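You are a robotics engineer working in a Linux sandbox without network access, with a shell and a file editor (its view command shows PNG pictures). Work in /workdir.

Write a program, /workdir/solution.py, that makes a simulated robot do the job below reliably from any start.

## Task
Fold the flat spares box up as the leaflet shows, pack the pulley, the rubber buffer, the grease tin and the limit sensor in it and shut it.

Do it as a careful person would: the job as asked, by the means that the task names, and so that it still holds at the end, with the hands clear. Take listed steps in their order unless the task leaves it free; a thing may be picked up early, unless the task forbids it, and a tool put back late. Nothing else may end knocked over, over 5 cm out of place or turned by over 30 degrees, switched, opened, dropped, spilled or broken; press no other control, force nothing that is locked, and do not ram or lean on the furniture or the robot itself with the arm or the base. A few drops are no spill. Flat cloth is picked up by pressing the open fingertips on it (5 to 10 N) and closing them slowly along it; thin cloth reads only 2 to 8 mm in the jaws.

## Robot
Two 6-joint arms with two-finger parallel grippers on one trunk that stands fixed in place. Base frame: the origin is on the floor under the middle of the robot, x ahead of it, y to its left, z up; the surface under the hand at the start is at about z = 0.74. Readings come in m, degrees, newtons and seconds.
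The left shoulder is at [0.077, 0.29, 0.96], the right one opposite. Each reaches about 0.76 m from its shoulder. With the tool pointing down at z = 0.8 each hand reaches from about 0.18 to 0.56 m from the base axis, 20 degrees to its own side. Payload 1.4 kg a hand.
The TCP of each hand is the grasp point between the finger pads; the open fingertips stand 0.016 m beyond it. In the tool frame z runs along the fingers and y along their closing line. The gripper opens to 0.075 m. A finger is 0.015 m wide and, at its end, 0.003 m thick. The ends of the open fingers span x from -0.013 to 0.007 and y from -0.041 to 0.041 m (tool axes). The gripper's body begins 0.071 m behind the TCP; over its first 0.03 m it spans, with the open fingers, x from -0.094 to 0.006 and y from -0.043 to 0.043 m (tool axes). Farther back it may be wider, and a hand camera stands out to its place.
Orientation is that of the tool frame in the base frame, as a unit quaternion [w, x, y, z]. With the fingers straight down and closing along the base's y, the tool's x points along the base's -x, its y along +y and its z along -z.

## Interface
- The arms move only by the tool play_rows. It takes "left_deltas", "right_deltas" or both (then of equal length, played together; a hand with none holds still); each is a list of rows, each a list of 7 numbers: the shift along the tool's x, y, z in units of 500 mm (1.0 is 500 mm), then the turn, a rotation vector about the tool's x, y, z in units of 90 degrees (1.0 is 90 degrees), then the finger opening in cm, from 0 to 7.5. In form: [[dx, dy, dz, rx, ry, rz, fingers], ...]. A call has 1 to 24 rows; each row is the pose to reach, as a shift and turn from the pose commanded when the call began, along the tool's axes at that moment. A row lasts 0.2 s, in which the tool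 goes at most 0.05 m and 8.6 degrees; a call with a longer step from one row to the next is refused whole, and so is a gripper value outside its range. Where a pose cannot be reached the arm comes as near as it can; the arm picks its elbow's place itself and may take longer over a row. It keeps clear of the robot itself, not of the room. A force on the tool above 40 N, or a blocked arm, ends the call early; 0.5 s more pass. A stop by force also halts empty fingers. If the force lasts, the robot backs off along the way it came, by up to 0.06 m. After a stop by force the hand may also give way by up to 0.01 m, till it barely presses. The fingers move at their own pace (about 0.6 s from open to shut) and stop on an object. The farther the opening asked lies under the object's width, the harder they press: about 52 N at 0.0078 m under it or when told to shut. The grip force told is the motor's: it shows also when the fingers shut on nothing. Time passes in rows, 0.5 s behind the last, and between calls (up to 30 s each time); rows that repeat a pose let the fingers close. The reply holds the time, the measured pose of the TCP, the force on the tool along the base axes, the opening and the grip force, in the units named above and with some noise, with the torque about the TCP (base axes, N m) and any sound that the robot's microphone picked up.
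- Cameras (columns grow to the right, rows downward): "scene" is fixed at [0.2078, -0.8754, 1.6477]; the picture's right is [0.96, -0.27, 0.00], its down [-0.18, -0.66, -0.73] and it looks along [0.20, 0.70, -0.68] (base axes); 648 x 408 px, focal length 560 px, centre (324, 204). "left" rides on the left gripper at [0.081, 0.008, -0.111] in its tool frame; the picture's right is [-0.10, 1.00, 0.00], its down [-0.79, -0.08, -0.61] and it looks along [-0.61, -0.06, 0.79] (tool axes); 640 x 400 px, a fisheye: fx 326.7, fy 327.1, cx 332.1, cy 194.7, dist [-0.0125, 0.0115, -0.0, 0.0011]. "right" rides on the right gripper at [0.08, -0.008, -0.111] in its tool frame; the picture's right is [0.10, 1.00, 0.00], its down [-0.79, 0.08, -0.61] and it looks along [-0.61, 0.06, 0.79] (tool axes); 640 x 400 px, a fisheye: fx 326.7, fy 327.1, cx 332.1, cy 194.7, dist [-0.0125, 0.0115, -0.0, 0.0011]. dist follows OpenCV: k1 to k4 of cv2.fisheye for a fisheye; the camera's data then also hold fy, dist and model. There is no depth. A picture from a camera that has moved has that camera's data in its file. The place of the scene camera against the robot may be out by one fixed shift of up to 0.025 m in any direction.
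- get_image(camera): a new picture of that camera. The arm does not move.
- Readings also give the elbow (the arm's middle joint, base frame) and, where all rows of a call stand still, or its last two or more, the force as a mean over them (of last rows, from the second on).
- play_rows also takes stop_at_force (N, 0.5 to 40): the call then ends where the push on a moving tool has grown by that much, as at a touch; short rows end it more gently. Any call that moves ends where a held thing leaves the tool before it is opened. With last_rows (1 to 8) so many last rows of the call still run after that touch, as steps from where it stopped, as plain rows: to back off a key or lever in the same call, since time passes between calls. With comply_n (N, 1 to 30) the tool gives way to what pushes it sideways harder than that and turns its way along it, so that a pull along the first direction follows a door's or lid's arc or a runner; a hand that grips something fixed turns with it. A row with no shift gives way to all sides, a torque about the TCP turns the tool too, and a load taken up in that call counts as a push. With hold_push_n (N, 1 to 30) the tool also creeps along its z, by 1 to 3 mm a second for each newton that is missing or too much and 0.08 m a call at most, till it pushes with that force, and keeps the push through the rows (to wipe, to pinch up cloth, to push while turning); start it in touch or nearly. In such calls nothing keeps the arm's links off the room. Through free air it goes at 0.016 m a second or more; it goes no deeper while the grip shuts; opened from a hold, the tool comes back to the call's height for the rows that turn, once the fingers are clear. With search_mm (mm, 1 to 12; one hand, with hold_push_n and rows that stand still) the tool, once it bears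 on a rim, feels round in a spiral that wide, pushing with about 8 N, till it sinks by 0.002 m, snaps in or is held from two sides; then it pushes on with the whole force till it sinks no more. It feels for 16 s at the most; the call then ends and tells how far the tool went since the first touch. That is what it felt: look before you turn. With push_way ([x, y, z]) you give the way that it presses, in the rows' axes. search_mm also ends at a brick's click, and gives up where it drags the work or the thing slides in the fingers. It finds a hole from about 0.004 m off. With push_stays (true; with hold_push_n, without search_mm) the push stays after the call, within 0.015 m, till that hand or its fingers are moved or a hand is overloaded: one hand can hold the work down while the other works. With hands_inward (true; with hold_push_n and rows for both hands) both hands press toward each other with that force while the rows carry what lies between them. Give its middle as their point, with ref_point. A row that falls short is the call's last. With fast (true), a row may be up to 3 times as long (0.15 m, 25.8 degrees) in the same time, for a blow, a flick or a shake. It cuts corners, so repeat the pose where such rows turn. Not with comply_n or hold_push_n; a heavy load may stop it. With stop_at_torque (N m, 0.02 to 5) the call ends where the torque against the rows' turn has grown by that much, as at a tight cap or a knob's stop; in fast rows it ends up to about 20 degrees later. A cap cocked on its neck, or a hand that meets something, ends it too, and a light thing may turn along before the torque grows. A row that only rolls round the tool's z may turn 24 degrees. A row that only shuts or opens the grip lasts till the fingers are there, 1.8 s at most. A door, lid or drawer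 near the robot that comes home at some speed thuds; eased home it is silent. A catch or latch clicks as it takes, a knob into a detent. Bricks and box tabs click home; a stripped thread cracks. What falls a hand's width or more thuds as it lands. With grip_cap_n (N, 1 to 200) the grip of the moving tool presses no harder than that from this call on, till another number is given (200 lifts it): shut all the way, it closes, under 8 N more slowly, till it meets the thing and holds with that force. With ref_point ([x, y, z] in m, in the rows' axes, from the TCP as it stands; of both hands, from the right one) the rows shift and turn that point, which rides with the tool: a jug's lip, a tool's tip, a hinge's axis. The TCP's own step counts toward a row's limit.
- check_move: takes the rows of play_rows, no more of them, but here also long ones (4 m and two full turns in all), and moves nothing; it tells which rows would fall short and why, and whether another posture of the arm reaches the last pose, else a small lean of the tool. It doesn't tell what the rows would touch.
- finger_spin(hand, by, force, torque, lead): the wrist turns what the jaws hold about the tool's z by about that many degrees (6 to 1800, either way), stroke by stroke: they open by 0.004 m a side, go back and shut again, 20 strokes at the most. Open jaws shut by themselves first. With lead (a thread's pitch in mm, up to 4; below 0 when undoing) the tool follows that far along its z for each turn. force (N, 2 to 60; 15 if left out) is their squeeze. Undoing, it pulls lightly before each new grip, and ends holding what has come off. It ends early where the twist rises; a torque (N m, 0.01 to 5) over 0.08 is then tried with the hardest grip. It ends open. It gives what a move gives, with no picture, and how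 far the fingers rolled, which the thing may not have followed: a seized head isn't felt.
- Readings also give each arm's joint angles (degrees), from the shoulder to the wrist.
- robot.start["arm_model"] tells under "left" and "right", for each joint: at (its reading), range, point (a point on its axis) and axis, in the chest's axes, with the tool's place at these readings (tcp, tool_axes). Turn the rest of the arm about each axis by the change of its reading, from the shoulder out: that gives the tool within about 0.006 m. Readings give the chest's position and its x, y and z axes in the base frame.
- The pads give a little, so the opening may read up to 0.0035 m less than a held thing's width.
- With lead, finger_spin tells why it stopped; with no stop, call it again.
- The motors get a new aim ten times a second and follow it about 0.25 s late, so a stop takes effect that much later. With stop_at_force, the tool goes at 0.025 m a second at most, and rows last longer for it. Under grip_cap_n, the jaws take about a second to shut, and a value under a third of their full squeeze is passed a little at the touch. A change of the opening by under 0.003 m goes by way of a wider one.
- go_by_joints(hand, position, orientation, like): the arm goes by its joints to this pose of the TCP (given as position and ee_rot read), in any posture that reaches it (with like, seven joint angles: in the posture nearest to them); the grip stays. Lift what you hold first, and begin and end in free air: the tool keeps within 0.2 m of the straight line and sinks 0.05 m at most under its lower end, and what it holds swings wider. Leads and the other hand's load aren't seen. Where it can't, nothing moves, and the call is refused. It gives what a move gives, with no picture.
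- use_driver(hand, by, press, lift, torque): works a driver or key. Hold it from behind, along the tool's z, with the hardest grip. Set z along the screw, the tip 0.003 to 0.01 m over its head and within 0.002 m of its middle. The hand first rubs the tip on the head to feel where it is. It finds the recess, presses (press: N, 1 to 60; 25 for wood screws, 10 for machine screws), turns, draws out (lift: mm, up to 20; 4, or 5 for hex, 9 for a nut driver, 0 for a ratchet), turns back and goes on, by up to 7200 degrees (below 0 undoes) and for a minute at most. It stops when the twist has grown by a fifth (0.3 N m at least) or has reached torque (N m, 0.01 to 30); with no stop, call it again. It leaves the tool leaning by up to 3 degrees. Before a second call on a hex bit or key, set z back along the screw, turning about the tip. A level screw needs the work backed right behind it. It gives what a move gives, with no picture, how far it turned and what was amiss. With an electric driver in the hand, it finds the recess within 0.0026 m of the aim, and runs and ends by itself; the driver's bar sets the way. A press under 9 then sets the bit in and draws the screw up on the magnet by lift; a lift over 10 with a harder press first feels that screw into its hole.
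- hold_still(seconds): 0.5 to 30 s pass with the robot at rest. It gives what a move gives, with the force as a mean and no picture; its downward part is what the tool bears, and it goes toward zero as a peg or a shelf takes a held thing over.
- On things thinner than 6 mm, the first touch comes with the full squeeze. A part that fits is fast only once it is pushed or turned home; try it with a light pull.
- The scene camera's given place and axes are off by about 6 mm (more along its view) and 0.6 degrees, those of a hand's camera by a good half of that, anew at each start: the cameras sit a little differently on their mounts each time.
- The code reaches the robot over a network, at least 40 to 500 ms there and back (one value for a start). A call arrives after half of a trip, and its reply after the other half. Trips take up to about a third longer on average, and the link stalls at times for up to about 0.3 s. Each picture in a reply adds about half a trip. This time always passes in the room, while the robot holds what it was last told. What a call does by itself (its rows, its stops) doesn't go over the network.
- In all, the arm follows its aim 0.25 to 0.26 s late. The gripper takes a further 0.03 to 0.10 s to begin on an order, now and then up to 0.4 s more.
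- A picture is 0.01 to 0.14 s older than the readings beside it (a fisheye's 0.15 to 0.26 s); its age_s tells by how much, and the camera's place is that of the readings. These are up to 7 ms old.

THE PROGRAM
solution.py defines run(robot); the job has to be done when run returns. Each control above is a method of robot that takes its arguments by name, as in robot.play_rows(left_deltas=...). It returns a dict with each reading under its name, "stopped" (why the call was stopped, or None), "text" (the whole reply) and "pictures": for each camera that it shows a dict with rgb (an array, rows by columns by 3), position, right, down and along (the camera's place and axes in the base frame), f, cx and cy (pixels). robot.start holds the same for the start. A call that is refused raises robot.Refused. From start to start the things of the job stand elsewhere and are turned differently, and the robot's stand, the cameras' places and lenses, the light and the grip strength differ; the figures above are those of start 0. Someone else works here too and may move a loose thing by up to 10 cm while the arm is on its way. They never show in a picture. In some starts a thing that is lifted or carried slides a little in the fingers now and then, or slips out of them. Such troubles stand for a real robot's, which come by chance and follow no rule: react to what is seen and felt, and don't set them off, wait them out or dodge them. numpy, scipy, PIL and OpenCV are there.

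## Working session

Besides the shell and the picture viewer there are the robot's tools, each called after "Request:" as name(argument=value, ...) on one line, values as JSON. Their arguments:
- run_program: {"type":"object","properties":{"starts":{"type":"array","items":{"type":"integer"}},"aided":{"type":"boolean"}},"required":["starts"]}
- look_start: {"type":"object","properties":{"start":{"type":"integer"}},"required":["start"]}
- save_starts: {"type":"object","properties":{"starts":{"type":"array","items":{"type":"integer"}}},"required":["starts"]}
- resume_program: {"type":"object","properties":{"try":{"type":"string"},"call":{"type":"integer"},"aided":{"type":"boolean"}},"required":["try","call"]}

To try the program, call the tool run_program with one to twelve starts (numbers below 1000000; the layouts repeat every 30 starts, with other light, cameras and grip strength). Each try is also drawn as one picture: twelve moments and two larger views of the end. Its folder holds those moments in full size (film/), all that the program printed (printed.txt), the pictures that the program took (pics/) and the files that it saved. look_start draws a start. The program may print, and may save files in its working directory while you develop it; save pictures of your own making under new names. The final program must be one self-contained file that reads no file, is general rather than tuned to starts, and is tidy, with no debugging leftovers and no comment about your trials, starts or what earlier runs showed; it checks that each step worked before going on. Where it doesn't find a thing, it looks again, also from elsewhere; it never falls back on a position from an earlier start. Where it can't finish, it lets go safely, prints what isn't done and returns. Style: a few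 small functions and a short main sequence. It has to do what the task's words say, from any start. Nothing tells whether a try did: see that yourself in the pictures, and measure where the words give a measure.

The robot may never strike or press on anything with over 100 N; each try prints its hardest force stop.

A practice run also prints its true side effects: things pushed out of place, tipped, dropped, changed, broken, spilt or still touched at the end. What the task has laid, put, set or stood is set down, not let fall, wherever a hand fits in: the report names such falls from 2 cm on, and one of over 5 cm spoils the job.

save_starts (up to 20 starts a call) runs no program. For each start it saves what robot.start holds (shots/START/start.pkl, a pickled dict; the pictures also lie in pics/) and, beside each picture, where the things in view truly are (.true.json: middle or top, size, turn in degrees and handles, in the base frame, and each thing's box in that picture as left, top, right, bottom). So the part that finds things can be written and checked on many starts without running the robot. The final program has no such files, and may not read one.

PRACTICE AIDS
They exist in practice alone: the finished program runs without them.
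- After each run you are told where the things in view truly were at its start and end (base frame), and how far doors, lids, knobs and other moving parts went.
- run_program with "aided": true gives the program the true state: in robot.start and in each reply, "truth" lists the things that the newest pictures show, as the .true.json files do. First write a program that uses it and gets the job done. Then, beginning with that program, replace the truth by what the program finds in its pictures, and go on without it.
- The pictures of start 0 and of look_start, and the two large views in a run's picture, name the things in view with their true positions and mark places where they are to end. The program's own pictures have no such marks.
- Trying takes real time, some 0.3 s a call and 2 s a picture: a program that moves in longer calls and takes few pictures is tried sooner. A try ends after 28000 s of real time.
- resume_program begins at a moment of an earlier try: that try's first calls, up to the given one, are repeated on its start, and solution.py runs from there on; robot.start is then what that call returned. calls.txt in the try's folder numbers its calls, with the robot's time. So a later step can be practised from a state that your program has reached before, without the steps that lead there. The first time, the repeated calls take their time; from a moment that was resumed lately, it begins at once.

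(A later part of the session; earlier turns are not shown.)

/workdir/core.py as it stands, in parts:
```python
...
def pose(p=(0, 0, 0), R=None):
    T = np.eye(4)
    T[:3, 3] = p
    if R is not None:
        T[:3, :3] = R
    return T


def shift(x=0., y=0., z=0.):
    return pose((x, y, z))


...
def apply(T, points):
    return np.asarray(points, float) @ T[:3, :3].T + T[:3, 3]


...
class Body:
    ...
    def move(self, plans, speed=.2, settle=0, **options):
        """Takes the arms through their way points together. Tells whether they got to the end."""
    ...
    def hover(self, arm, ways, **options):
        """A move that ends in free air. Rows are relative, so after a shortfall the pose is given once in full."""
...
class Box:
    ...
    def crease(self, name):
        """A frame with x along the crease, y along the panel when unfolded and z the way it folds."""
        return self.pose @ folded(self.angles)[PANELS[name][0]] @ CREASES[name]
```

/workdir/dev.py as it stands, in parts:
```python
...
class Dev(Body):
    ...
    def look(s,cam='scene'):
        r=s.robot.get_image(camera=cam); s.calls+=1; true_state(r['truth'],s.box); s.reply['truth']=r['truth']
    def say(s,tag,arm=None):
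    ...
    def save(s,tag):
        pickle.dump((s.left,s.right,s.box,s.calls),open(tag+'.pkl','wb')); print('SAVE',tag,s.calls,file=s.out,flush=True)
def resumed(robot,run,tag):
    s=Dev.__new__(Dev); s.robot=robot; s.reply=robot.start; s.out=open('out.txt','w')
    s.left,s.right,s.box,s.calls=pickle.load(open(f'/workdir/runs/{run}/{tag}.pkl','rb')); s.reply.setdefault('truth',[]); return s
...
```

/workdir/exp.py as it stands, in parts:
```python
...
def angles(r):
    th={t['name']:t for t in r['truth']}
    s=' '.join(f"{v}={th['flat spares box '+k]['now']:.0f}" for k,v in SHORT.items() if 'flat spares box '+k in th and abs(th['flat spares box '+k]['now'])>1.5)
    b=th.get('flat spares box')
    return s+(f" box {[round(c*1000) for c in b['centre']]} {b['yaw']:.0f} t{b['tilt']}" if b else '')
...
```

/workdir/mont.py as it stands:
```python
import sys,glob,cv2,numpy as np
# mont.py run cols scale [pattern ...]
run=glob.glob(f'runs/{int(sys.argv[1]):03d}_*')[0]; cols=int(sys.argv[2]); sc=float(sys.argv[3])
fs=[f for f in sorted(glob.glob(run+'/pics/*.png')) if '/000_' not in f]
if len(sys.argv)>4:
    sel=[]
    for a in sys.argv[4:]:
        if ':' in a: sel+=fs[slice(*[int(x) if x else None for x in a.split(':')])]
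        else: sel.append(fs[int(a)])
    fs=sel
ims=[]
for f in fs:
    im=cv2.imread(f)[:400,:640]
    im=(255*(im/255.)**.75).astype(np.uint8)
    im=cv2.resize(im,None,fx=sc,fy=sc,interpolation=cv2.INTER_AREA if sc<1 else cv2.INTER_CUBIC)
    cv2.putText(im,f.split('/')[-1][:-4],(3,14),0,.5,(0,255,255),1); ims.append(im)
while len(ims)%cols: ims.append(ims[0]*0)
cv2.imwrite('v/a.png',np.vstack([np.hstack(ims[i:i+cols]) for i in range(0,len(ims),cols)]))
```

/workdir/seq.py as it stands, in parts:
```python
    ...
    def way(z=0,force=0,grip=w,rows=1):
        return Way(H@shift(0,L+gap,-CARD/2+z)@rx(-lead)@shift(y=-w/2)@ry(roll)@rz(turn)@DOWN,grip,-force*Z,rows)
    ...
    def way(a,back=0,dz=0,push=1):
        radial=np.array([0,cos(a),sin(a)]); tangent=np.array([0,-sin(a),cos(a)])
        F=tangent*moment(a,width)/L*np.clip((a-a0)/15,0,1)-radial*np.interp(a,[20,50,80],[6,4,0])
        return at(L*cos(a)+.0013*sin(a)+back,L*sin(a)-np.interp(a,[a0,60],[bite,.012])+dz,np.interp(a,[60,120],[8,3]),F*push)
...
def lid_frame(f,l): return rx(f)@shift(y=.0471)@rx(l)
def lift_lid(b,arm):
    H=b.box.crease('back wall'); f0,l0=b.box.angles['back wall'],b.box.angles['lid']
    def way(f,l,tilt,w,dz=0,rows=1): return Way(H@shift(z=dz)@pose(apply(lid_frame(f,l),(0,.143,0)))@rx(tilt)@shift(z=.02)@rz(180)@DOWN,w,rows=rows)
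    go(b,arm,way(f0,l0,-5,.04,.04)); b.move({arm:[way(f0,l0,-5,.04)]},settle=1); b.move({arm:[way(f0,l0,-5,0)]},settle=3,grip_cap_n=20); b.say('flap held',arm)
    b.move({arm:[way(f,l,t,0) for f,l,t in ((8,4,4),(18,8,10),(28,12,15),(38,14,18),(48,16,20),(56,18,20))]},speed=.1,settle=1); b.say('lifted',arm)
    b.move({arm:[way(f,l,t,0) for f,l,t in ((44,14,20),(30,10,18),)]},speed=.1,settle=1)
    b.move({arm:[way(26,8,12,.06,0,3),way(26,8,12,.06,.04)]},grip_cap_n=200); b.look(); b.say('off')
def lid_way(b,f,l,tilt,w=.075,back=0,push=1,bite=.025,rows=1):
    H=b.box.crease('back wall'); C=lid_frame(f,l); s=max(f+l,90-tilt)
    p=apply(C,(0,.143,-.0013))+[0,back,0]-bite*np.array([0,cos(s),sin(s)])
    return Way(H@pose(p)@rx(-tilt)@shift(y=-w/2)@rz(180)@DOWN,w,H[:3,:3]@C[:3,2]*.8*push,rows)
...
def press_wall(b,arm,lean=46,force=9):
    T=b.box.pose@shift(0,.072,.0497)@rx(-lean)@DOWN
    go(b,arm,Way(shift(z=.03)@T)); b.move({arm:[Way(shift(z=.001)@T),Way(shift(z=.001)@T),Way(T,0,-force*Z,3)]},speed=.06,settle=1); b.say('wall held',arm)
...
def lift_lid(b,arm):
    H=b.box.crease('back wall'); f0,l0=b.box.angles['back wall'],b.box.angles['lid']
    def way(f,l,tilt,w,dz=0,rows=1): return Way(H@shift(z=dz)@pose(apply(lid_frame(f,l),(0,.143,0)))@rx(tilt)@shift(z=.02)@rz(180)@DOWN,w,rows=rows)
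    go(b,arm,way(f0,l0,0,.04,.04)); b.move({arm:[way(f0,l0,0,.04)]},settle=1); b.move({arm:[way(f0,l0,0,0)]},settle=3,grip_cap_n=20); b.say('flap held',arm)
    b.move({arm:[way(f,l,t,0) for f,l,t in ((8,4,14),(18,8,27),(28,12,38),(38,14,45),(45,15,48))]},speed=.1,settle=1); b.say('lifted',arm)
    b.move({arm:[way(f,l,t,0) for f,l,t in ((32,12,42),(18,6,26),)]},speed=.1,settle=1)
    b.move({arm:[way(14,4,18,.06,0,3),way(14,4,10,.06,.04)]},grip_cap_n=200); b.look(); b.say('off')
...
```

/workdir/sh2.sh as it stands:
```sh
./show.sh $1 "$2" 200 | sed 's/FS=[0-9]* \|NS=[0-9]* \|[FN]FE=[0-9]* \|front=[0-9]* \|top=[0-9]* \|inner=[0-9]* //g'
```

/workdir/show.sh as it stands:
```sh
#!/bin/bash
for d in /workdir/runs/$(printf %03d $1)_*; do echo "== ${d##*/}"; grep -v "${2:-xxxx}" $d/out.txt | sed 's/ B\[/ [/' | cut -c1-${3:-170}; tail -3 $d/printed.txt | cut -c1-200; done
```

Request:
resume_program(try="047_start26", call=348, aided=true)

```text
start 26: the program ran to its end; ended at 706 s after 14 calls; force stops 0; side effects: spares box lid is still touched; picture: runs/049_start26/film.png
truly, at the start (base frame, m): flat spares box middle [0.351, 0.028, 0.741], turned 170.0 degrees; pulley middle [0.55, 0.185, 0.749], turned 179.0 degrees; flat spares box inside top [0.351, 0.027, 0.743], turned 170.0 degrees; rubber buffer middle [0.567, -0.119, 0.749], turned -114.0 degrees; grease tin middle [0.558, 0.03, 0.749], turned -34.0 degrees; limit sensor middle [0.595, 0.126, 0.748], turned 98.0 degrees; flat spares box back wall middle [0.333, -0.07, 0.741], turned to -0.0 degrees (shut 90.0, open 0.0); flat spares box lid middle [0.316, -0.164, 0.741], turned to 0.0 degrees (shut 90.0, open 0.0); flat spares box right lid wing middle [0.232,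 -0.152, 0.741], turned to 0.0 degrees (shut 90.0, open 0.0); flat spares box right back ear middle [0.24, -0.053, 0.741], turned to 0.0 degrees (shut 90.0, open 0.0); flat spares box left lid wing middle [0.399, -0.182, 0.741], turned to 0.0 degrees (shut 90.0, open 0.0); flat spares box left back ear middle [0.427, -0.086, 0.741], turned to 0.0 degrees (shut 90.0, open 0.0); flat spares box inner wall middle [0.378, 0.18, 0.741], turned to 0.0 degrees (shut 90.0, open 0.0); flat spares box wall top middle [0.373, 0.154, 0.741], turned to -0.0 degrees (shut 90.0, open 0.0); flat spares box right front ear middle [0.276, 0.146, 0.741], turned to -0.0 degrees (shut 90.0, open 0.0); flat spares box lid flap middle [0.3, -0.253, 0.741], turned to 0.0 degrees (shut 90.0, open 0.0)
truly, at the end (base frame, m): flat spares box middle [0.334, -0.014, 0.741], turned -179.0 degrees; pulley middle [0.304, 0.015, 0.752], turned -167.0 degrees; flat spares box inside top [0.334, -0.016, 0.743], turned -179.0 degrees; rubber buffer middle [0.307, -0.044, 0.752], turned -132.0 degrees; grease tin middle [0.359, -0.045, 0.752], turned -5.0 degrees; limit sensor middle [0.36, 0.015, 0.751], turned 91.0 degrees; flat spares box lid flap middle [0.334, 0.055, 0.843], turned to 31.5 degrees (shut 90.0, open 0.0); flat spares box wall top middle [0.333, 0.059, 0.789], turned to 87.0 degrees (shut 90.0, open 0.0); flat spares box lid middle [0.335, -0.03, 0.817], turned to 71.8 degrees (shut 90.0, open 0.0); flat spares box inner wall middle [0.334, 0.056, 0.766], turned to 92.1 degrees (shut 90.0, open 0.0); flat spares box front wall middle [0.333, 0.063, 0.765], turned to 89.4 degrees (shut 90.0, open 0.0); flat spares box right front ear middle [0.291, 0.059, 0.765], turned to 89.6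 degrees (shut 90.0, open 0.0); flat spares box left lid wing middle [0.401, -0.019, 0.802], turned to 91.1 degrees (shut 90.0, open 0.0); flat spares box right lid wing middle [0.267, -0.02, 0.802], turned to 89.9 degrees (shut 90.0, open 0.0); flat spares box left side middle [0.406, -0.013, 0.765], turned to 89.1 degrees (shut 90.0, open 0.0); flat spares box right side middle [0.263, -0.015, 0.765], turned to 89.8 degrees (shut 90.0, open 0.0)
truly, parts that move: flat spares box back wall turns from 90 (shut) to 0 (open) degrees: -0 at the start, -0.3 to 90.6 on the way, 84.6 at the end; flat spares box lid turns from 90 (shut) to 0 (open) degrees: 0 at the start, -0.6 to 88.4 on the way, 71.8 at the end; flat spares box right lid wing turns from 90 (shut) to 0 (open) degrees: 0 at the start, 0 to 90.1 on the way, 89.9 at the end; flat spares box right back ear turns from 90 (shut) to 0 (open) degrees: 0 at the start, 0 to 172 on the way, 89.7 at the end; flat spares box left lid wing turns from 90 (shut) to 0 (open) degrees: 0 at the start, 0 to 91.7 on the way, 91.1 at the end; flat spares box left back ear turns from 90 (shut) to 0 (open) degrees: 0 at the start, 0 to 172 on the way, 89.1 at the end; flat spares box inner wall turns from 90 (shut) to 0 (open) degrees: 0 at the start, 0 to 92.2 on the way, 92.1 at the end; flat spares box wall top turns from 90 (shut) to 0 (open) degrees: -0 at the start, -0 to 88.4 on the way, 87 at the end
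```

```bash
cd /workdir; ./sh2.sh 49;  python3 mont.py 49 3 0.75 -6:
```

```text
== 049_start26
350 ready [-1.5 48.1 97.3] w62.1 g0 F[7.7 8.6 0.4] NBE=91 back=90 lid=63 flap=57 Fwing=92 Nwing=90 [335.9 5.1] -0.0 
352 tuck [-1.3 43.4 96.2] w30.2 g1 F[5.8 6.7 -0.1] NBE=90 back=85 lid=72 flap=67 Fwing=92 Nwing=90 [335.9 -4.9] -0.0 
354 in [1.1 55.8 61.3] w30.2 g0 F[1.1 2.8 2.3] FBE=89 back=87 lid=86 flap=54 Fwing=91 Nwing=90 [336.5 -5.9] -0.2 
SAVE in 355
356 open [1.7 61.1 62.4] w48.1 g0 F[5.8 7.1 -0.6] FBE=90 back=90 lid=84 flap=52 Fwing=91 Nwing=90 [334.2 -13.9] 0.7 
357 shut [0.4 61.1 56.2] w48.1 g0 F[4.7 4.0 5.6] FBE=90 back=90 lid=88 flap=11 Fwing=91 Nwing=90 [334.2 -14.0] 0.7 
360 off [2.3 65.0 105.9] w60.3 g0 F[5.8 5.4 -1.2] FBE=89 back=85 lid=72 flap=32 Fwing=91 Nwing=90 [334.3 -14.1] 0.8 
361 later [2.2 65.0 105.9] w60.3 g0 F[5.8 5.4 -1.2] FBE=89 back=85 lid=72 flap=32 Fwing=91 Nwing=90 [334.3 -14.1] 0.7 
```

```bash
cd /workdir; cat >> seq.py <<'E'
def on_lid(H,slope,r,lean=38,w=.03,F=(0,0,0),rows=1,f=87):
    A=apply(lid_frame(f,180-slope-f),(0,r,-.0013))
    return Way(H@pose(A)@rx(-lean)@shift(y=-w/2)@rz(180)@DOWN,w,np.array(F,float),rows)
def tuck(b):
    arm=b.right; H=b.box.crease('back wall'); r=.05
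    b.move({arm:[on_lid(H,28,.105,40,.07),on_lid(H,25,.08,42,.04),on_lid(H,21,r,42,.02,(0,.7,-2))]},speed=.08,settle=1); b.say('near hinge',arm); b.look('left')
    P=b.box.pose; H=b.box.crease('back wall')
    def at(y,z,F=0,rows=1): return Way(P@shift(0,y,z)@rx(-40)@DOWN,0,np.array([0,-F,0]),rows)
    b.hover(b.left,[at(.10,.09)]); b.say('ready',b.left)
    b.move({b.left:[at(.084,.079),at(.078,.071,.8),at(.069,.066,1.8),at(.061,.063,2.8,2)],arm:[on_lid(H,21,r,42,.02,(0,2.5,-3),5)]},speed=.04,settle=2); b.say('tuck',b.left); b.look('left'); b.look('right')
    b.move({b.left:[at(.061,.056,3,3)],arm:[on_lid(H,15,r,42,.02,(0,3,-4),3),on_lid(H,8,r,42,.02,(0,3,-8),4)]},speed=.04,settle=2); b.say('in',b.left); b.say('in',arm); b.look('left'); b.save('in')
    b.move({b.left:[at(.075,.058,0,2),at(.12,.09)],arm:[on_lid(H,8,r,42,.02,(0,1,-4),3)]},speed=.06,settle=1); b.say('open',arm)
    b.move({arm:[on_lid(H,0,r,42,.02,(0,3,-9),4,90)]},speed=.06,settle=2); b.say('shut',arm); b.look('left'); b.save('shut')
    b.move({arm:[Way(shift(z=.05)@arm.way.tip,.02)]},speed=.04,settle=2); b.look(); b.say('off',arm); b.robot.hold_still(seconds=10); b.look('left');  b.say('later',arm)
E
cat > solution.py <<'E'
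import sys; sys.path.insert(0,'/workdir')
from seq import *
@guarded
def run(robot):
    b=resumed(robot,'047_start26','low'); b.look('left')
    tuck(b)
E
```

```text
(no output)
```

Request:
resume_program(try="047_start26", call=348, aided=true)

```text
start 26: the program ran to its end; ended at 709 s after 16 calls; force stops 0; side effects: spares box lid is still touched; picture: runs/050_start26/film.png
truly, at the start (base frame, m): flat spares box middle [0.351, 0.028, 0.741], turned 170.0 degrees; pulley middle [0.55, 0.185, 0.749], turned 179.0 degrees; flat spares box inside top [0.351, 0.027, 0.743], turned 170.0 degrees; rubber buffer middle [0.567, -0.119, 0.749], turned -114.0 degrees; grease tin middle [0.558, 0.03, 0.749], turned -34.0 degrees; limit sensor middle [0.595, 0.126, 0.748], turned 98.0 degrees; flat spares box back wall middle [0.333, -0.07, 0.741], turned to -0.0 degrees (shut 90.0, open 0.0); flat spares box lid middle [0.316, -0.164, 0.741], turned to 0.0 degrees (shut 90.0, open 0.0); flat spares box right lid wing middle [0.232, -0.152, 0.741], turned to 0.0 degrees (shut 90.0, open 0.0); flat spares box right back ear middle [0.24, -0.053, 0.741], turned to 0.0 degrees (shut 90.0, open 0.0); flat spares box left lid wing middle [0.399, -0.182, 0.741], turned to 0.0 degrees (shut 90.0, open 0.0); flat spares box left back ear middle [0.427, -0.086, 0.741], turned to 0.0 degrees (shut 90.0, open 0.0); flat spares box inner wall middle [0.378, 0.18, 0.741], turned to 0.0 degrees (shut 90.0, open 0.0); flat spares box wall top middle [0.373, 0.154, 0.741], turned to -0.0 degrees (shut 90.0, open 0.0); flat spares box right front ear middle [0.276, 0.146, 0.741], turned to -0.0 degrees (shut 90.0, open 0.0); flat spares box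 lid flap middle [0.3, -0.253, 0.741], turned to 0.0 degrees (shut 90.0, open 0.0)
truly, at the end (base frame, m): flat spares box middle [0.34, 0.023, 0.741], turned 179.0 degrees; pulley middle [0.31, 0.049, 0.752], turned -169.0 degrees; flat spares box inside top [0.34, 0.021, 0.743], turned 179.0 degrees; rubber buffer middle [0.312, -0.007, 0.752], turned -133.0 degrees; grease tin middle [0.363, -0.012, 0.752], turned -7.0 degrees; limit sensor middle [0.366, 0.048, 0.751], turned 89.0 degrees; flat spares box lid middle [0.339, -0.015, 0.838], turned to 58.9 degrees (shut 90.0, open 0.0); flat spares box wall top middle [0.34, 0.096, 0.789], turned to 87.0 degrees (shut 90.0, open 0.0); flat spares box left lid wing middle [0.406, -0.001, 0.828], turned to 91.4 degrees (shut 90.0, open 0.0); flat spares box right lid wing middle [0.273, 0.0, 0.828], turned to 89.9 degrees (shut 90.0, open 0.0); flat spares box lid flap middle [0.34, 0.054, 0.889], turned to 45.2 degrees (shut 90.0, open 0.0); flat spares box front wall middle [0.341, 0.1, 0.765], turned to 89.4 degrees (shut 90.0, open 0.0); flat spares box inner wall middle [0.34, 0.093, 0.766], turned to 92.1 degrees (shut 90.0, open 0.0); flat spares box right front ear middle [0.298, 0.097, 0.765], turned to 89.6 degrees (shut 90.0, open 0.0); flat spares box back wall middle [0.339, -0.06, 0.764], turned to 75.5 degrees (shut 90.0, open 0.0); flat spares box left back ear middle [0.385, -0.051, 0.765], turned to 88.4 degrees (shut 90.0, open 0.0)
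truly, parts that move: flat spares box back wall turns from 90 (shut) to 0 (open) degrees: -0 at the start, -0 to 90.7 on the way, 75.5 at the end; flat spares box lid turns from 90 (shut) to 0 (open) degrees: 0 at the start, 0 to 86 on the way, 58.9 at the end; flat spares box right lid wing turns from 90 (shut) to 0 (open) degrees: 0 at the start, 0 to 90 on the way, 89.9 at the end; flat spares box right back ear turns from 90 (shut) to 0 (open) degrees: 0 at the start, 0 to 94.1 on the way, 89.7 at the end; flat spares box left lid wing turns from 90 (shut) to 0 (open) degrees: 0 at the start, 0 to 91.6 on the way, 91.4 at the end; flat spares box left back ear turns from 90 (shut) to 0 (open) degrees: 0 at the start, 0 to 91 on the way, 88.4 at the end; flat spares box inner wall turns from 90 (shut) to 0 (open) degrees: 0 at the start, 0 to 92.1 on the way, 92.1 at the end; flat spares box wall top turns from 90 (shut) to 0 (open) degrees: -0 at the start, -0 to 87.1 on the way, 87 at the end
```

```bash
cd /workdir; ./sh2.sh 50;  python3 mont.py 50 3 0.75 -6:
```

```text
== 050_start26
350 near hinge [-2.2 -31.9 75.4] w19.7 g0 F[-0.6 -0.1 5.6] FBE=91 NBE=91 back=89 lid=63 flap=57 Fwing=92 Nwing=90 [337.2 11.5] -0.1 
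352 ready [-0.6 100.2 88.5] w0.0 g36 F[-3.8 -1.2 -0.6] FBE=91 NBE=91 back=89 lid=63 flap=57 Fwing=92 Nwing=90 [337.1 11.6] 0.0 
353 tuck [-3.9 60.4 60.3] w0.0 g36 F[-5.5 4.4 1.0] FBE=91 NBE=91 back=91 lid=62 flap=91 Fwing=92 Nwing=90 [338.5 14.4] 0.2 
356 in [-3.8 60.0 48.2] w0.0 g36 F[-1.2 2.9 -2.4] NBE=94 back=91 lid=66 flap=96 Nwing=90 [338.8 17.9] -0.2 
356 in [-3.1 -28.2 68.6] w19.1 g0 F[-0.6 -9.9 21.2] NBE=94 back=91 lid=66 flap=96 Nwing=90 [338.8 17.9] -0.2 
SAVE in 357
358 open [-0.6 -30.4 62.6] w19.4 g0 F[-0.4 -0.1 5.4] NBE=91 back=89 lid=78 flap=45 Nwing=90 [339.4 20.4] -0.5 
359 shut [-1.2 -28.1 55.0] w19.1 g0 F[-4.0 -3.4 13.3] NBE=90 back=91 lid=86 flap=34 Nwing=90 [339.4 20.3] -0.4 
SAVE shut 360
362 off [-0.2 -33.3 104.4] w19.7 g0 F[0.4 0.8 -4.2] FBE=88 NBE=90 back=76 lid=59 flap=45 Fwing=92 Nwing=90 [339.7 22.9] -0.5 
363 later [-0.2 -33.3 104.4] w19.7 g0 F[0.4 0.8 -4.2] FBE=88 back=76 lid=59 flap=45 Fwing=91 Nwing=90 [339.7 22.9] -0.5 
```

View /workdir/v/a.png

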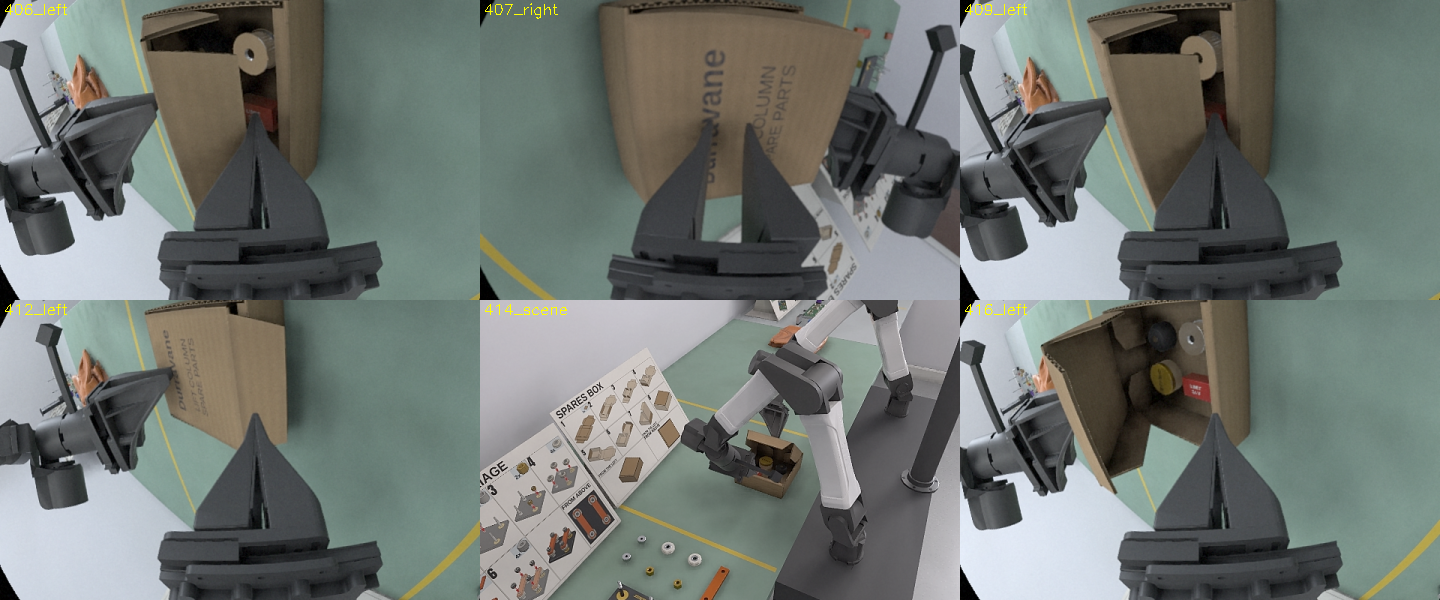

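```bash
cd /workdir; cat >> seq.py <<'E'
def on_flap(H,slope,g,E=.024,out=0,push=0,rows=1,lean=38):
    C=H@lid_frame(89,91-slope)@shift(y=.143)@rx(g)
    return Way(pose(apply(C,(0,E,-.0013-.0035*abs(cos(g-slope-lean+90))-out)))@pose(R=H[:3,:3])@rx(lean)@rz(180)@DOWN,0,C[:3,2]*push,rows)
def shut(b):
    press_wall(b,b.left); arm=b.right
    lift_lid(b,arm); b.save("lifted")
    f0,l0=b.box.angles['back wall'],b.box.angles['lid']; H=b.box.crease('back wall')
    assert f0+l0>8
    k=lid_way(b,f0,l0,40,w=.075,back=.016,push=0,bite=.03)
    b.hover(arm,[lid_way(b,f0,l0,40,w=.075,back=.04,push=0,bite=-.03),k]); b.say('under',arm)
    for part in (((f0+8,l0+2),(45,5),(60,7)),((77,9),(88,16),(90,26)),((90,38),(90,48))):
        b.move({arm:[lid_way(b,*k,40,w=.075,bite=.032) for k in part]},speed=.1,settle=1); b.say(str(part[-1]),arm)
    b.move({arm:[on_lid(H,35,.108,45,.04,f=90),on_lid(H,30,.105,45,.02,f=90),on_lid(H,30,.055,42,.02,f=89)]},speed=.08,settle=1); b.say('near hinge',arm); b.look('left'); b.save('low')
def tuck(b,r=.055):
    arm=b.right; H=b.box.crease('back wall'); T=b.left.way.tip
    b.move({b.left:[Way(T,rows=2),Way(shift(0,.01,.004)@T),Way(shift(0,.045,.02)@T)]})
    b.move({arm:[on_lid(H,19,r,42,.02,(0,0,-2),3,89)]},speed=.06,settle=1); b.say('19',arm); b.look('left'); H=b.box.crease('back wall')
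    b.hover(b.left,[on_flap(H,19,57,out=.025)]); b.say('ready',b.left)
    b.move({b.left:[on_flap(H,19,g,push=p) for g,p in ((57,0),(75,1.4),(95,3),(112,4.2))],arm:[on_lid(H,19,r,42,.02,(0,0,-2),4,89),on_lid(H,19,r,42,.02,(0,3,-4),4,89)]},speed=.04,settle=2); b.say('tuck',b.left); b.look('left')
    b.move({b.left:[on_flap(H,9,109,.017,push=5,rows=6)],arm:[on_lid(H,9,r,42,.02,(0,4,-9),6,89)]},speed=.04,settle=2); b.say('in',b.left); b.say('in',arm); b.look('left'); b.save('in')
    T=b.left.way.tip
    b.move({b.left:[Way(shift(0,.012,.004)@T,rows=2),Way(shift(0,.06,.04)@T)],arm:[on_lid(H,8,r,42,.02,(0,1,-4),3,89)]},speed=.06,settle=1); b.say('open',arm)
    b.move({arm:[on_lid(H,0,r,42,.02,(0,3,-9),4,90)]},speed=.06,settle=2); b.say('shut',arm); b.look('left'); b.save('shut')
    b.move({arm:[Way(shift(z=.07)@arm.way.tip,.02)]},speed=.04,settle=2); b.look(); b.say('off',arm); b.robot.hold_still(seconds=10); b.look('left');  b.say('later',arm)
E
cat > solution.py <<'E'
import sys; sys.path.insert(0,'/workdir')
from seq import *
@guarded
def run(robot):
    b=resumed(robot,'047_start26','packed'); b.look()
    shut(b); tuck(b)
E
```

```text
(no output)
```

Request:
resume_program(try="047_start26", call=331, aided=true)

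```text
start 26: the program ran to its end; ended at 663 s after 10 calls; force stops 0; side effects: pulley was let fall 4 cm into its place; picture: runs/051_start26/film.png
truly, at the start (base frame, m): flat spares box middle [0.351, 0.028, 0.741], turned 170.0 degrees; pulley middle [0.55, 0.185, 0.749], turned 179.0 degrees; flat spares box inside top [0.351, 0.027, 0.743], turned 170.0 degrees; rubber buffer middle [0.567, -0.119, 0.749], turned -114.0 degrees; grease tin middle [0.558, 0.03, 0.749], turned -34.0 degrees; limit sensor middle [0.595, 0.126, 0.748], turned 98.0 degrees; flat spares box back wall middle [0.333, -0.07, 0.741], turned to -0.0 degrees (shut 90.0, open 0.0); flat spares box lid middle [0.316, -0.164, 0.741], turned to 0.0 degrees (shut 90.0, open 0.0); flat spares box right lid wing middle [0.232, -0.152, 0.741], turned to 0.0 degrees (shut 90.0, open 0.0); flat spares box right back ear middle [0.24, -0.053, 0.741], turned to 0.0 degrees (shut 90.0, open 0.0); flat spares box left lid wing middle [0.399, -0.182, 0.741], turned to 0.0 degrees (shut 90.0, open 0.0); flat spares box left back ear middle [0.427, -0.086, 0.741], turned to 0.0 degrees (shut 90.0, open 0.0); flat spares box inner wall middle [0.378, 0.18, 0.741], turned to 0.0 degrees (shut 90.0, open 0.0); flat spares box wall top middle [0.373, 0.154, 0.741], turned to -0.0 degrees (shut 90.0, open 0.0); flat spares box right front ear middle [0.276, 0.146, 0.741], turned to -0.0 degrees (shut 90.0, open 0.0); flat spares box lid flap middle [0.3, -0.253, 0.741], turned to 0.0 degrees (shut 90.0, open 0.0)
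truly, at the end (base frame, m): flat spares box middle [0.332, 0.009, 0.742], turned 180.0 degrees; pulley middle [0.556, 0.17, 0.749], turned 179.0 degrees; flat spares box inside top [0.332, 0.007, 0.743], turned 180.0 degrees; rubber buffer middle [0.305, -0.022, 0.752], turned -132.0 degrees; grease tin middle [0.356, -0.023, 0.752], turned -6.0 degrees; limit sensor middle [0.359, 0.034, 0.751], turned 89.0 degrees; flat spares box lid flap middle [0.331, -0.268, 0.757], turned to 57.2 degrees (shut 90.0, open 0.0); flat spares box left front ear middle [0.375, 0.082, 0.766], turned to 89.6 degrees (shut 90.0, open 0.0); flat spares box left lid wing middle [0.398, -0.19, 0.759], turned to 91.6 degrees (shut 90.0, open 0.0); flat spares box right lid wing middle [0.264, -0.189, 0.759], turned to 90.0 degrees (shut 90.0, open 0.0); flat spares box lid middle [0.331, -0.187, 0.741], turned to 0.0 degrees (shut 90.0, open 0.0); flat spares box front wall middle [0.333, 0.086, 0.765], turned to 89.4 degrees (shut 90.0, open 0.0); flat spares box wall top middle [0.333, 0.082, 0.789], turned to 87.1 degrees (shut 90.0, open 0.0); flat spares box inner wall middle [0.333, 0.078, 0.766], turned to 92.0 degrees (shut 90.0, open 0.0); flat spares box left side middle [0.404, 0.008, 0.765], turned to 89.0 degrees (shut 90.0, open 0.0); flat spares box back wall middle [0.332, -0.092, 0.742], turned to -0.0 degrees (shut 90.0, open 0.0)
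truly, parts that move: flat spares box back wall turns from 90 (shut) to 0 (open) degrees: -0 at the start, -0.3 to 8.2 on the way, -0 at the end; flat spares box lid turns from 90 (shut) to 0 (open) degrees: 0 at the start, -0.1 to 8 on the way, 0 at the end; flat spares box right lid wing turns from 90 (shut) to 0 (open) degrees: 0 at the start, 0 to 90.1 on the way, 90 at the end; flat spares box right back ear turns from 90 (shut) to 0 (open) degrees: 0 at the start, 0 to 172 on the way, 91.1 at the end; flat spares box left lid wing turns from 90 (shut) to 0 (open) degrees: 0 at the start, 0 to 91.7 on the way, 91.6 at the end; flat spares box left back ear turns from 90 (shut) to 0 (open) degrees: 0 at the start, 0 to 172 on the way, 90.8 at the end; flat spares box inner wall turns from 90 (shut) to 0 (open) degrees: 0 at the start, 0 to 92.2 on the way, 92 at the end; flat spares box wall top turns from 90 (shut) to 0 (open) degrees: -0 at the start, -0 to 88.4 on the way, 87.1 at the end
Traceback (most recent call last):
  File "/workdir/dev.py", line 65, in run
    try: f(robot)
         ~^^^^^^^
  File "solution.py", line 6, in run
    shut(b); tuck(b)
    ~~~~^^^
  File "/workdir/seq.py", line 324, in shut
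    assert f0+l0>8
           ^^^^^^^
AssertionError
```

```bash
cd /workdir; ./sh2.sh 51;  python3 mont.py 51 3 0.75 -7: 
```

```text
== 051_start26
334 wall held [140.5 170.7 15.6] w0.0 g37 F[12.3 0.2 -3.6] NBE=91 flap=57 Fwing=92 Nwing=90 [332.3 2.9] -0.4 
337 flap held [0.6 -269.9 23.9] w2.3 g23 F[-1.9 0.2 5.9] FBE=91 flap=87 Fwing=92 Nwing=90 [331.7 9.5] -0.2 
338 lifted [0.0 -231.0 176.7] w2.3 g23 F[-4.1 -5.2 -2.5] FBE=91 back=8 lid=8 flap=77 Fwing=92 Nwing=90 [333.7 53.6] -0.6 t19
341 off  flap=57 Fwing=92 Nwing=90 [332.5 8.7] -0.4 
SAVE lifted 341
           ^^^^^^^
AssertionError
```

View /workdir/v/a.png

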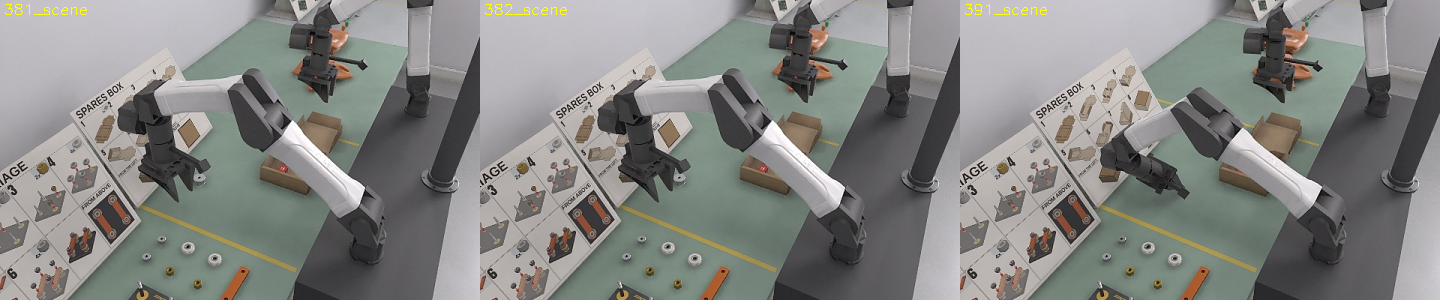

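```bash
cd /workdir; head -3 runs/047_start26/calls.txt | cut -c1-150; sed -n '320,345p' runs/047_start26/calls.txt | cut -c1-120; wc -l runs/047_start26/calls.txt runs/035_start26/calls.txt runs/040_start26/calls.txt; ./sh2.sh 47 | sed -n '42,56p'
```

```text
1 0.2 s get_image
2 2.3 s play_rows
3 4.5 s play_rows
320 623.8 s play_rows
321 624.1 s get_image
322 626.4 s play_rows
323 629.1 s play_rows
324 630.6 s play_rows
325 634.1 s play_rows
326 637.1 s play_rows
327 639.2 s play_rows
328 641.1 s play_rows
329 641.4 s get_image
330 643.7 s play_rows
331 643.9 s get_image
332 646.3 s play_rows
333 648.7 s play_rows
334 650.1 s play_rows
335 651.5 s play_rows
336 655.5 s play_rows
337 658.5 s play_rows
338 660.6 s play_rows
339 662.4 s play_rows
340 662.6 s get_image
341 665.6 s play_rows
342 668.6 s play_rows
343 671.2 s play_rows
344 673.0 s play_rows
345 675.0 s play_rows
  359 runs/047_start26/calls.txt
  311 runs/035_start26/calls.txt
  329 runs/040_start26/calls.txt
  999 total
333 wall held [0.0 76.1 44.3] w0.0 g37 F[-3.8 2.8 12.9] flap=57 Nwing=90 [332.3 3.0] -0.4 
336 flap held [-1.9 -266.2 21.8] w2.3 g26 F[0.2 -0.7 2.0] flap=89 Fwing=92 Nwing=90 [332.4 1.5] -0.3 
337 lifted [-2.8 -179.5 177.2] w2.3 g25 F[-4.7 -4.6 -2.4] back=45 lid=14 flap=56 Fwing=92 Nwing=90 [333.7 1.0] 0.6 t2
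340 off  back=12 flap=57 Fwing=92 [332.7 1.2] -0.2 
SAVE lifted 340
341 under [-1.3 -232.9 39.7] w73.1 g0 F[-0.2 0.1 2.4] back=12 flap=57 Fwing=92 Nwing=90 [332.7 1.3] -0.2 
342 (60, 7, 25) [-0.4 -109.7 163.0] w73.1 g1 F[-5.3 -1.1 -2.1] back=59 lid=10 flap=57 Fwing=92 Nwing=90 [332.9 1.3] 0.0 t1
343 (90, 26, 18) [-3.3 4.5 164.0] w73.1 g0 F[-6.5 -6.2 -1.0] back=90 lid=23 flap=57 Fwing=92 Nwing=90 [332.9 1.3] -0.0 
344 (90, 48, 14) [-2.5 42.1 136.8] w73.1 g0 F[-8.6 -7.3 -0.9] back=90 lid=46 flap=57 Fwing=92 Nwing=90 [332.9 1.3] -0.1 
SAVE half 344
346 free [-2.5 42.2 136.7] w73.1 g0 F[-5.6 -6.1 -0.6] back=91 lid=46 flap=57 Fwing=92 Nwing=90 [332.9 1.2] -0.1 
347 64 [-3.5 55.1 103.5] w73.1 g0 F[-7.9 -7.0 0.1] back=91 lid=60 flap=57 Fwing=92 Nwing=90 [335.7 4.3] -0.2 
SAVE low 348
349 tuck [0.8 46.7 91.0] w36.2 g0 F[-6.5 -7.8 0.5] back=86 lid=72 flap=63 Fwing=92 Nwing=90 [336.3 4.3] -0.4 
351 in [14.5 75.2 49.2] w37.7 g1 F[-6.5 -9.6 9.5] back=91 lid=87 flap=16 Fwing=92 Nwing=90 [346.8 17.7] -3.7  MISS right 0.059
```

```bash
cd /workdir; sed -i "s/'packed'); b.look()/'packed'); b.calls-=1; b.look()/" solution.py
```

```text
(no output)
```

Request:
resume_program(try="047_start26", call=330, aided=true)

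```text
start 26: the program ran to its end; ended at 706 s after 31 calls; force stops 0; side effects: none; picture: runs/052_start26/film.png
truly, at the start (base frame, m): flat spares box middle [0.351, 0.028, 0.741], turned 170.0 degrees; pulley middle [0.55, 0.185, 0.749], turned 179.0 degrees; flat spares box inside top [0.351, 0.027, 0.743], turned 170.0 degrees; rubber buffer middle [0.567, -0.119, 0.749], turned -114.0 degrees; grease tin middle [0.558, 0.03, 0.749], turned -34.0 degrees; limit sensor middle [0.595, 0.126, 0.748], turned 98.0 degrees; flat spares box back wall middle [0.333, -0.07, 0.741], turned to -0.0 degrees (shut 90.0, open 0.0); flat spares box lid middle [0.316, -0.164, 0.741], turned to 0.0 degrees (shut 90.0, open 0.0); flat spares box right lid wing middle [0.232, -0.152, 0.741], turned to 0.0 degrees (shut 90.0, open 0.0); flat spares box right back ear middle [0.24, -0.053, 0.741], turned to 0.0 degrees (shut 90.0, open 0.0); flat spares box left lid wing middle [0.399, -0.182, 0.741], turned to 0.0 degrees (shut 90.0, open 0.0); flat spares box left back ear middle [0.427, -0.086, 0.741], turned to 0.0 degrees (shut 90.0, open 0.0); flat spares box inner wall middle [0.378, 0.18, 0.741], turned to 0.0 degrees (shut 90.0, open 0.0); flat spares box wall top middle [0.373, 0.154, 0.741], turned to -0.0 degrees (shut 90.0, open 0.0); flat spares box right front ear middle [0.276, 0.146, 0.741], turned to -0.0 degrees (shut 90.0, open 0.0); flat spares box lid flap middle [0.3, -0.253, 0.741], turned to 0.0 degrees (shut 90.0, open 0.0)
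truly, at the end (base frame, m): flat spares box middle [0.333, -0.002, 0.741], turned 180.0 degrees; flat spares box inside top [0.333, -0.004, 0.743], turned 180.0 degrees; flat spares box wall top middle [0.333, 0.072, 0.789], turned to 87.0 degrees (shut 90.0, open 0.0); flat spares box lid middle [0.333, -0.009, 0.785], turned to 95.1 degrees (shut 90.0, open 0.0); flat spares box front wall middle [0.333, 0.075, 0.765], turned to 89.4 degrees (shut 90.0, open 0.0); flat spares box inner wall middle [0.333, 0.068, 0.766], turned to 92.1 degrees (shut 90.0, open 0.0); flat spares box right front ear middle [0.291, 0.072, 0.765], turned to 89.6 degrees (shut 90.0, open 0.0); flat spares box back wall middle [0.332, -0.08, 0.765], turned to 87.5 degrees (shut 90.0, open 0.0); flat spares box right lid wing middle [0.265, -0.006, 0.767], turned to 89.7 degrees (shut 90.0, open 0.0); flat spares box right back ear middle [0.287, -0.075, 0.765], turned to 89.7 degrees (shut 90.0, open 0.0); flat spares box left side middle [0.404, -0.003, 0.765], turned to 89.6 degrees (shut 90.0, open 0.0); flat spares box right side middle [0.261, -0.002, 0.765], turned to 89.9 degrees (shut 90.0, open 0.0); white guide roller middle [0.375, 0.39, 0.746], turned -90.0 degrees; white guide roller middle [0.45, 0.39, 0.746], turned -90.0 degrees; orange bridge bar middle [0.3, 0.43, 0.744], turned 0.0 degrees; steel thumb nut middle [0.52, 0.4, 0.747], turned 90.0 degrees
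truly, parts that move: flat spares box back wall turns from 90 (shut) to 0 (open) degrees: -0 at the start, -0.3 to 90.6 on the way, 87.5 at the end; flat spares box lid turns from 90 (shut) to 0 (open) degrees: 0 at the start, -0.6 to 95.1 on the way, 95.1 at the end; flat spares box right lid wing turns from 90 (shut) to 0 (open) degrees: 0 at the start, 0 to 90.1 on the way, 89.7 at the end; flat spares box right back ear turns from 90 (shut) to 0 (open) degrees: 0 at the start, 0 to 172 on the way, 89.7 at the end; flat spares box left lid wing turns from 90 (shut) to 0 (open) degrees: 0 at the start, 0 to 91.7 on the way, 90.8 at the end; flat spares box left back ear turns from 90 (shut) to 0 (open) degrees: 0 at the start, 0 to 172 on the way, 89.5 at the end; flat spares box inner wall turns from 90 (shut) to 0 (open) degrees: 0 at the start, 0 to 92.2 on the way, 92.1 at the end; flat spares box wall top turns from 90 (shut) to 0 (open) degrees: -0 at the start, -0 to 88.4 on the way, 87 at the end
```

```bash
cd /workdir; ./sh2.sh 52;  python3 mont.py 52 3 0.75 -7: 
```

```text
== 052_start26
333 wall held [-0.5 73.6 45.6] w0.0 g36 F[-4.3 0.4 13.0] NBE=91 flap=57 Fwing=92 Nwing=90 [332.3 2.9] -0.4 
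336 flap held [-0.6 -266.0 20.4] w2.3 g29 F[-1.1 -0.7 1.0] NBE=91 flap=90 Fwing=92 Nwing=90 [332.4 0.4] -0.3 
337 lifted [-1.4 -177.4 177.3] w2.3 g29 F[-6.6 -5.1 -2.1] NBE=91 back=45 lid=13 flap=55 Fwing=92 Nwing=90 [333.3 -0.1] 0.3 t2
340 off  FBE=91 NBE=91 back=13 flap=57 Fwing=92 Nwing=90 [332.4 0.5] -0.3 
SAVE lifted 340
341 under [-0.4 -230.7 41.5] w73.4 g0 F[-0.8 0.5 3.4] NBE=91 back=13 flap=57 Fwing=92 Nwing=90 [332.4 0.4] -0.4 
342 (60, 7) [0.1 -117.1 168.1] w73.4 g1 F[-0.5 -1.8 -4.4] NBE=91 back=57 lid=10 flap=57 Fwing=92 Nwing=90 [332.5 1.4] -0.2 t1
343 (90, 26) [-3.0 -3.1 173.0] w73.4 g0 F[-7.1 -4.5 0.3] NBE=91 back=91 lid=24 flap=57 Fwing=92 Nwing=90 [332.4 0.4] -0.4 
344 (90, 48) [-3.2 31.4 148.5] w73.4 g0 F[-6.5 -5.2 0.2] NBE=91 back=91 lid=45 flap=57 Fwing=92 Nwing=90 [332.5 0.3] -0.3 
345 near hinge [1.4 -21.3 87.6] w20.3 g0 F[-1.6 0.1 5.4] FBE=91 NBE=91 back=90 lid=55 flap=56 Fwing=92 Nwing=90 [332.4 0.4] -0.3 
SAVE low 346
348 19 [-0.2 -19.2 74.6] w20.0 g0 F[-1.2 -0.8 4.2] FBE=91 NBE=91 back=90 lid=67 flap=56 Fwing=92 Nwing=90 [332.4 0.2] -0.3 
350 ready [0.3 92.7 99.2] w0.0 g36 F[0.4 0.3 -4.2] FBE=91 NBE=91 back=90 lid=67 flap=56 Fwing=92 Nwing=90 [332.4 0.2] -0.3 
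351 tuck [-2.9 61.7 69.3] w0.0 g36 F[-4.4 4.9 1.1] FBE=91 NBE=91 back=88 lid=71 flap=101 Fwing=92 Nwing=90 [332.4 0.1] -0.3 
353 in [-3.1 60.0 58.9] w0.0 g36 F[-2.7 2.2 2.4] FBE=89 NBE=89 back=87 lid=90 flap=89 Fwing=91 Nwing=90 [332.4 -2.1] -0.4 
353 in [0.1 -18.0 56.9] w20.0 g0 F[-0.2 -1.7 6.5] FBE=89 NBE=89 back=87 lid=90 flap=89 Fwing=91 Nwing=90 [332.4 -2.1] -0.4 
SAVE in 354
355 open [0.8 -18.4 57.3] w20.3 g0 F[-5.9 -2.2 3.0] FBE=89 NBE=89 back=87 lid=90 flap=89 Fwing=91 Nwing=90 [332.7 -2.2] -0.4 
356 shut [0.0 -15.3 50.7] w20.0 g0 F[-1.8 -2.6 11.1] FBE=91 NBE=90 back=90 lid=92 Fwing=91 Nwing=90 [332.7 -2.1] -0.4 
SAVE shut 357
359 off [1.5 -13.7 124.6] w20.3 g0 F[0.4 0.3 -4.3] FBE=90 NBE=90 back=88 lid=95 flap=84 Fwing=91 Nwing=90 [332.7 -2.2] -0.3 
360 later [1.5 -13.7 124.6] w20.3 g0 F[0.4 0.3 -4.3] FBE=90 NBE=90 back=88 lid=95 flap=84 Fwing=91 Nwing=90 [332.7 -2.2] -0.3 
```

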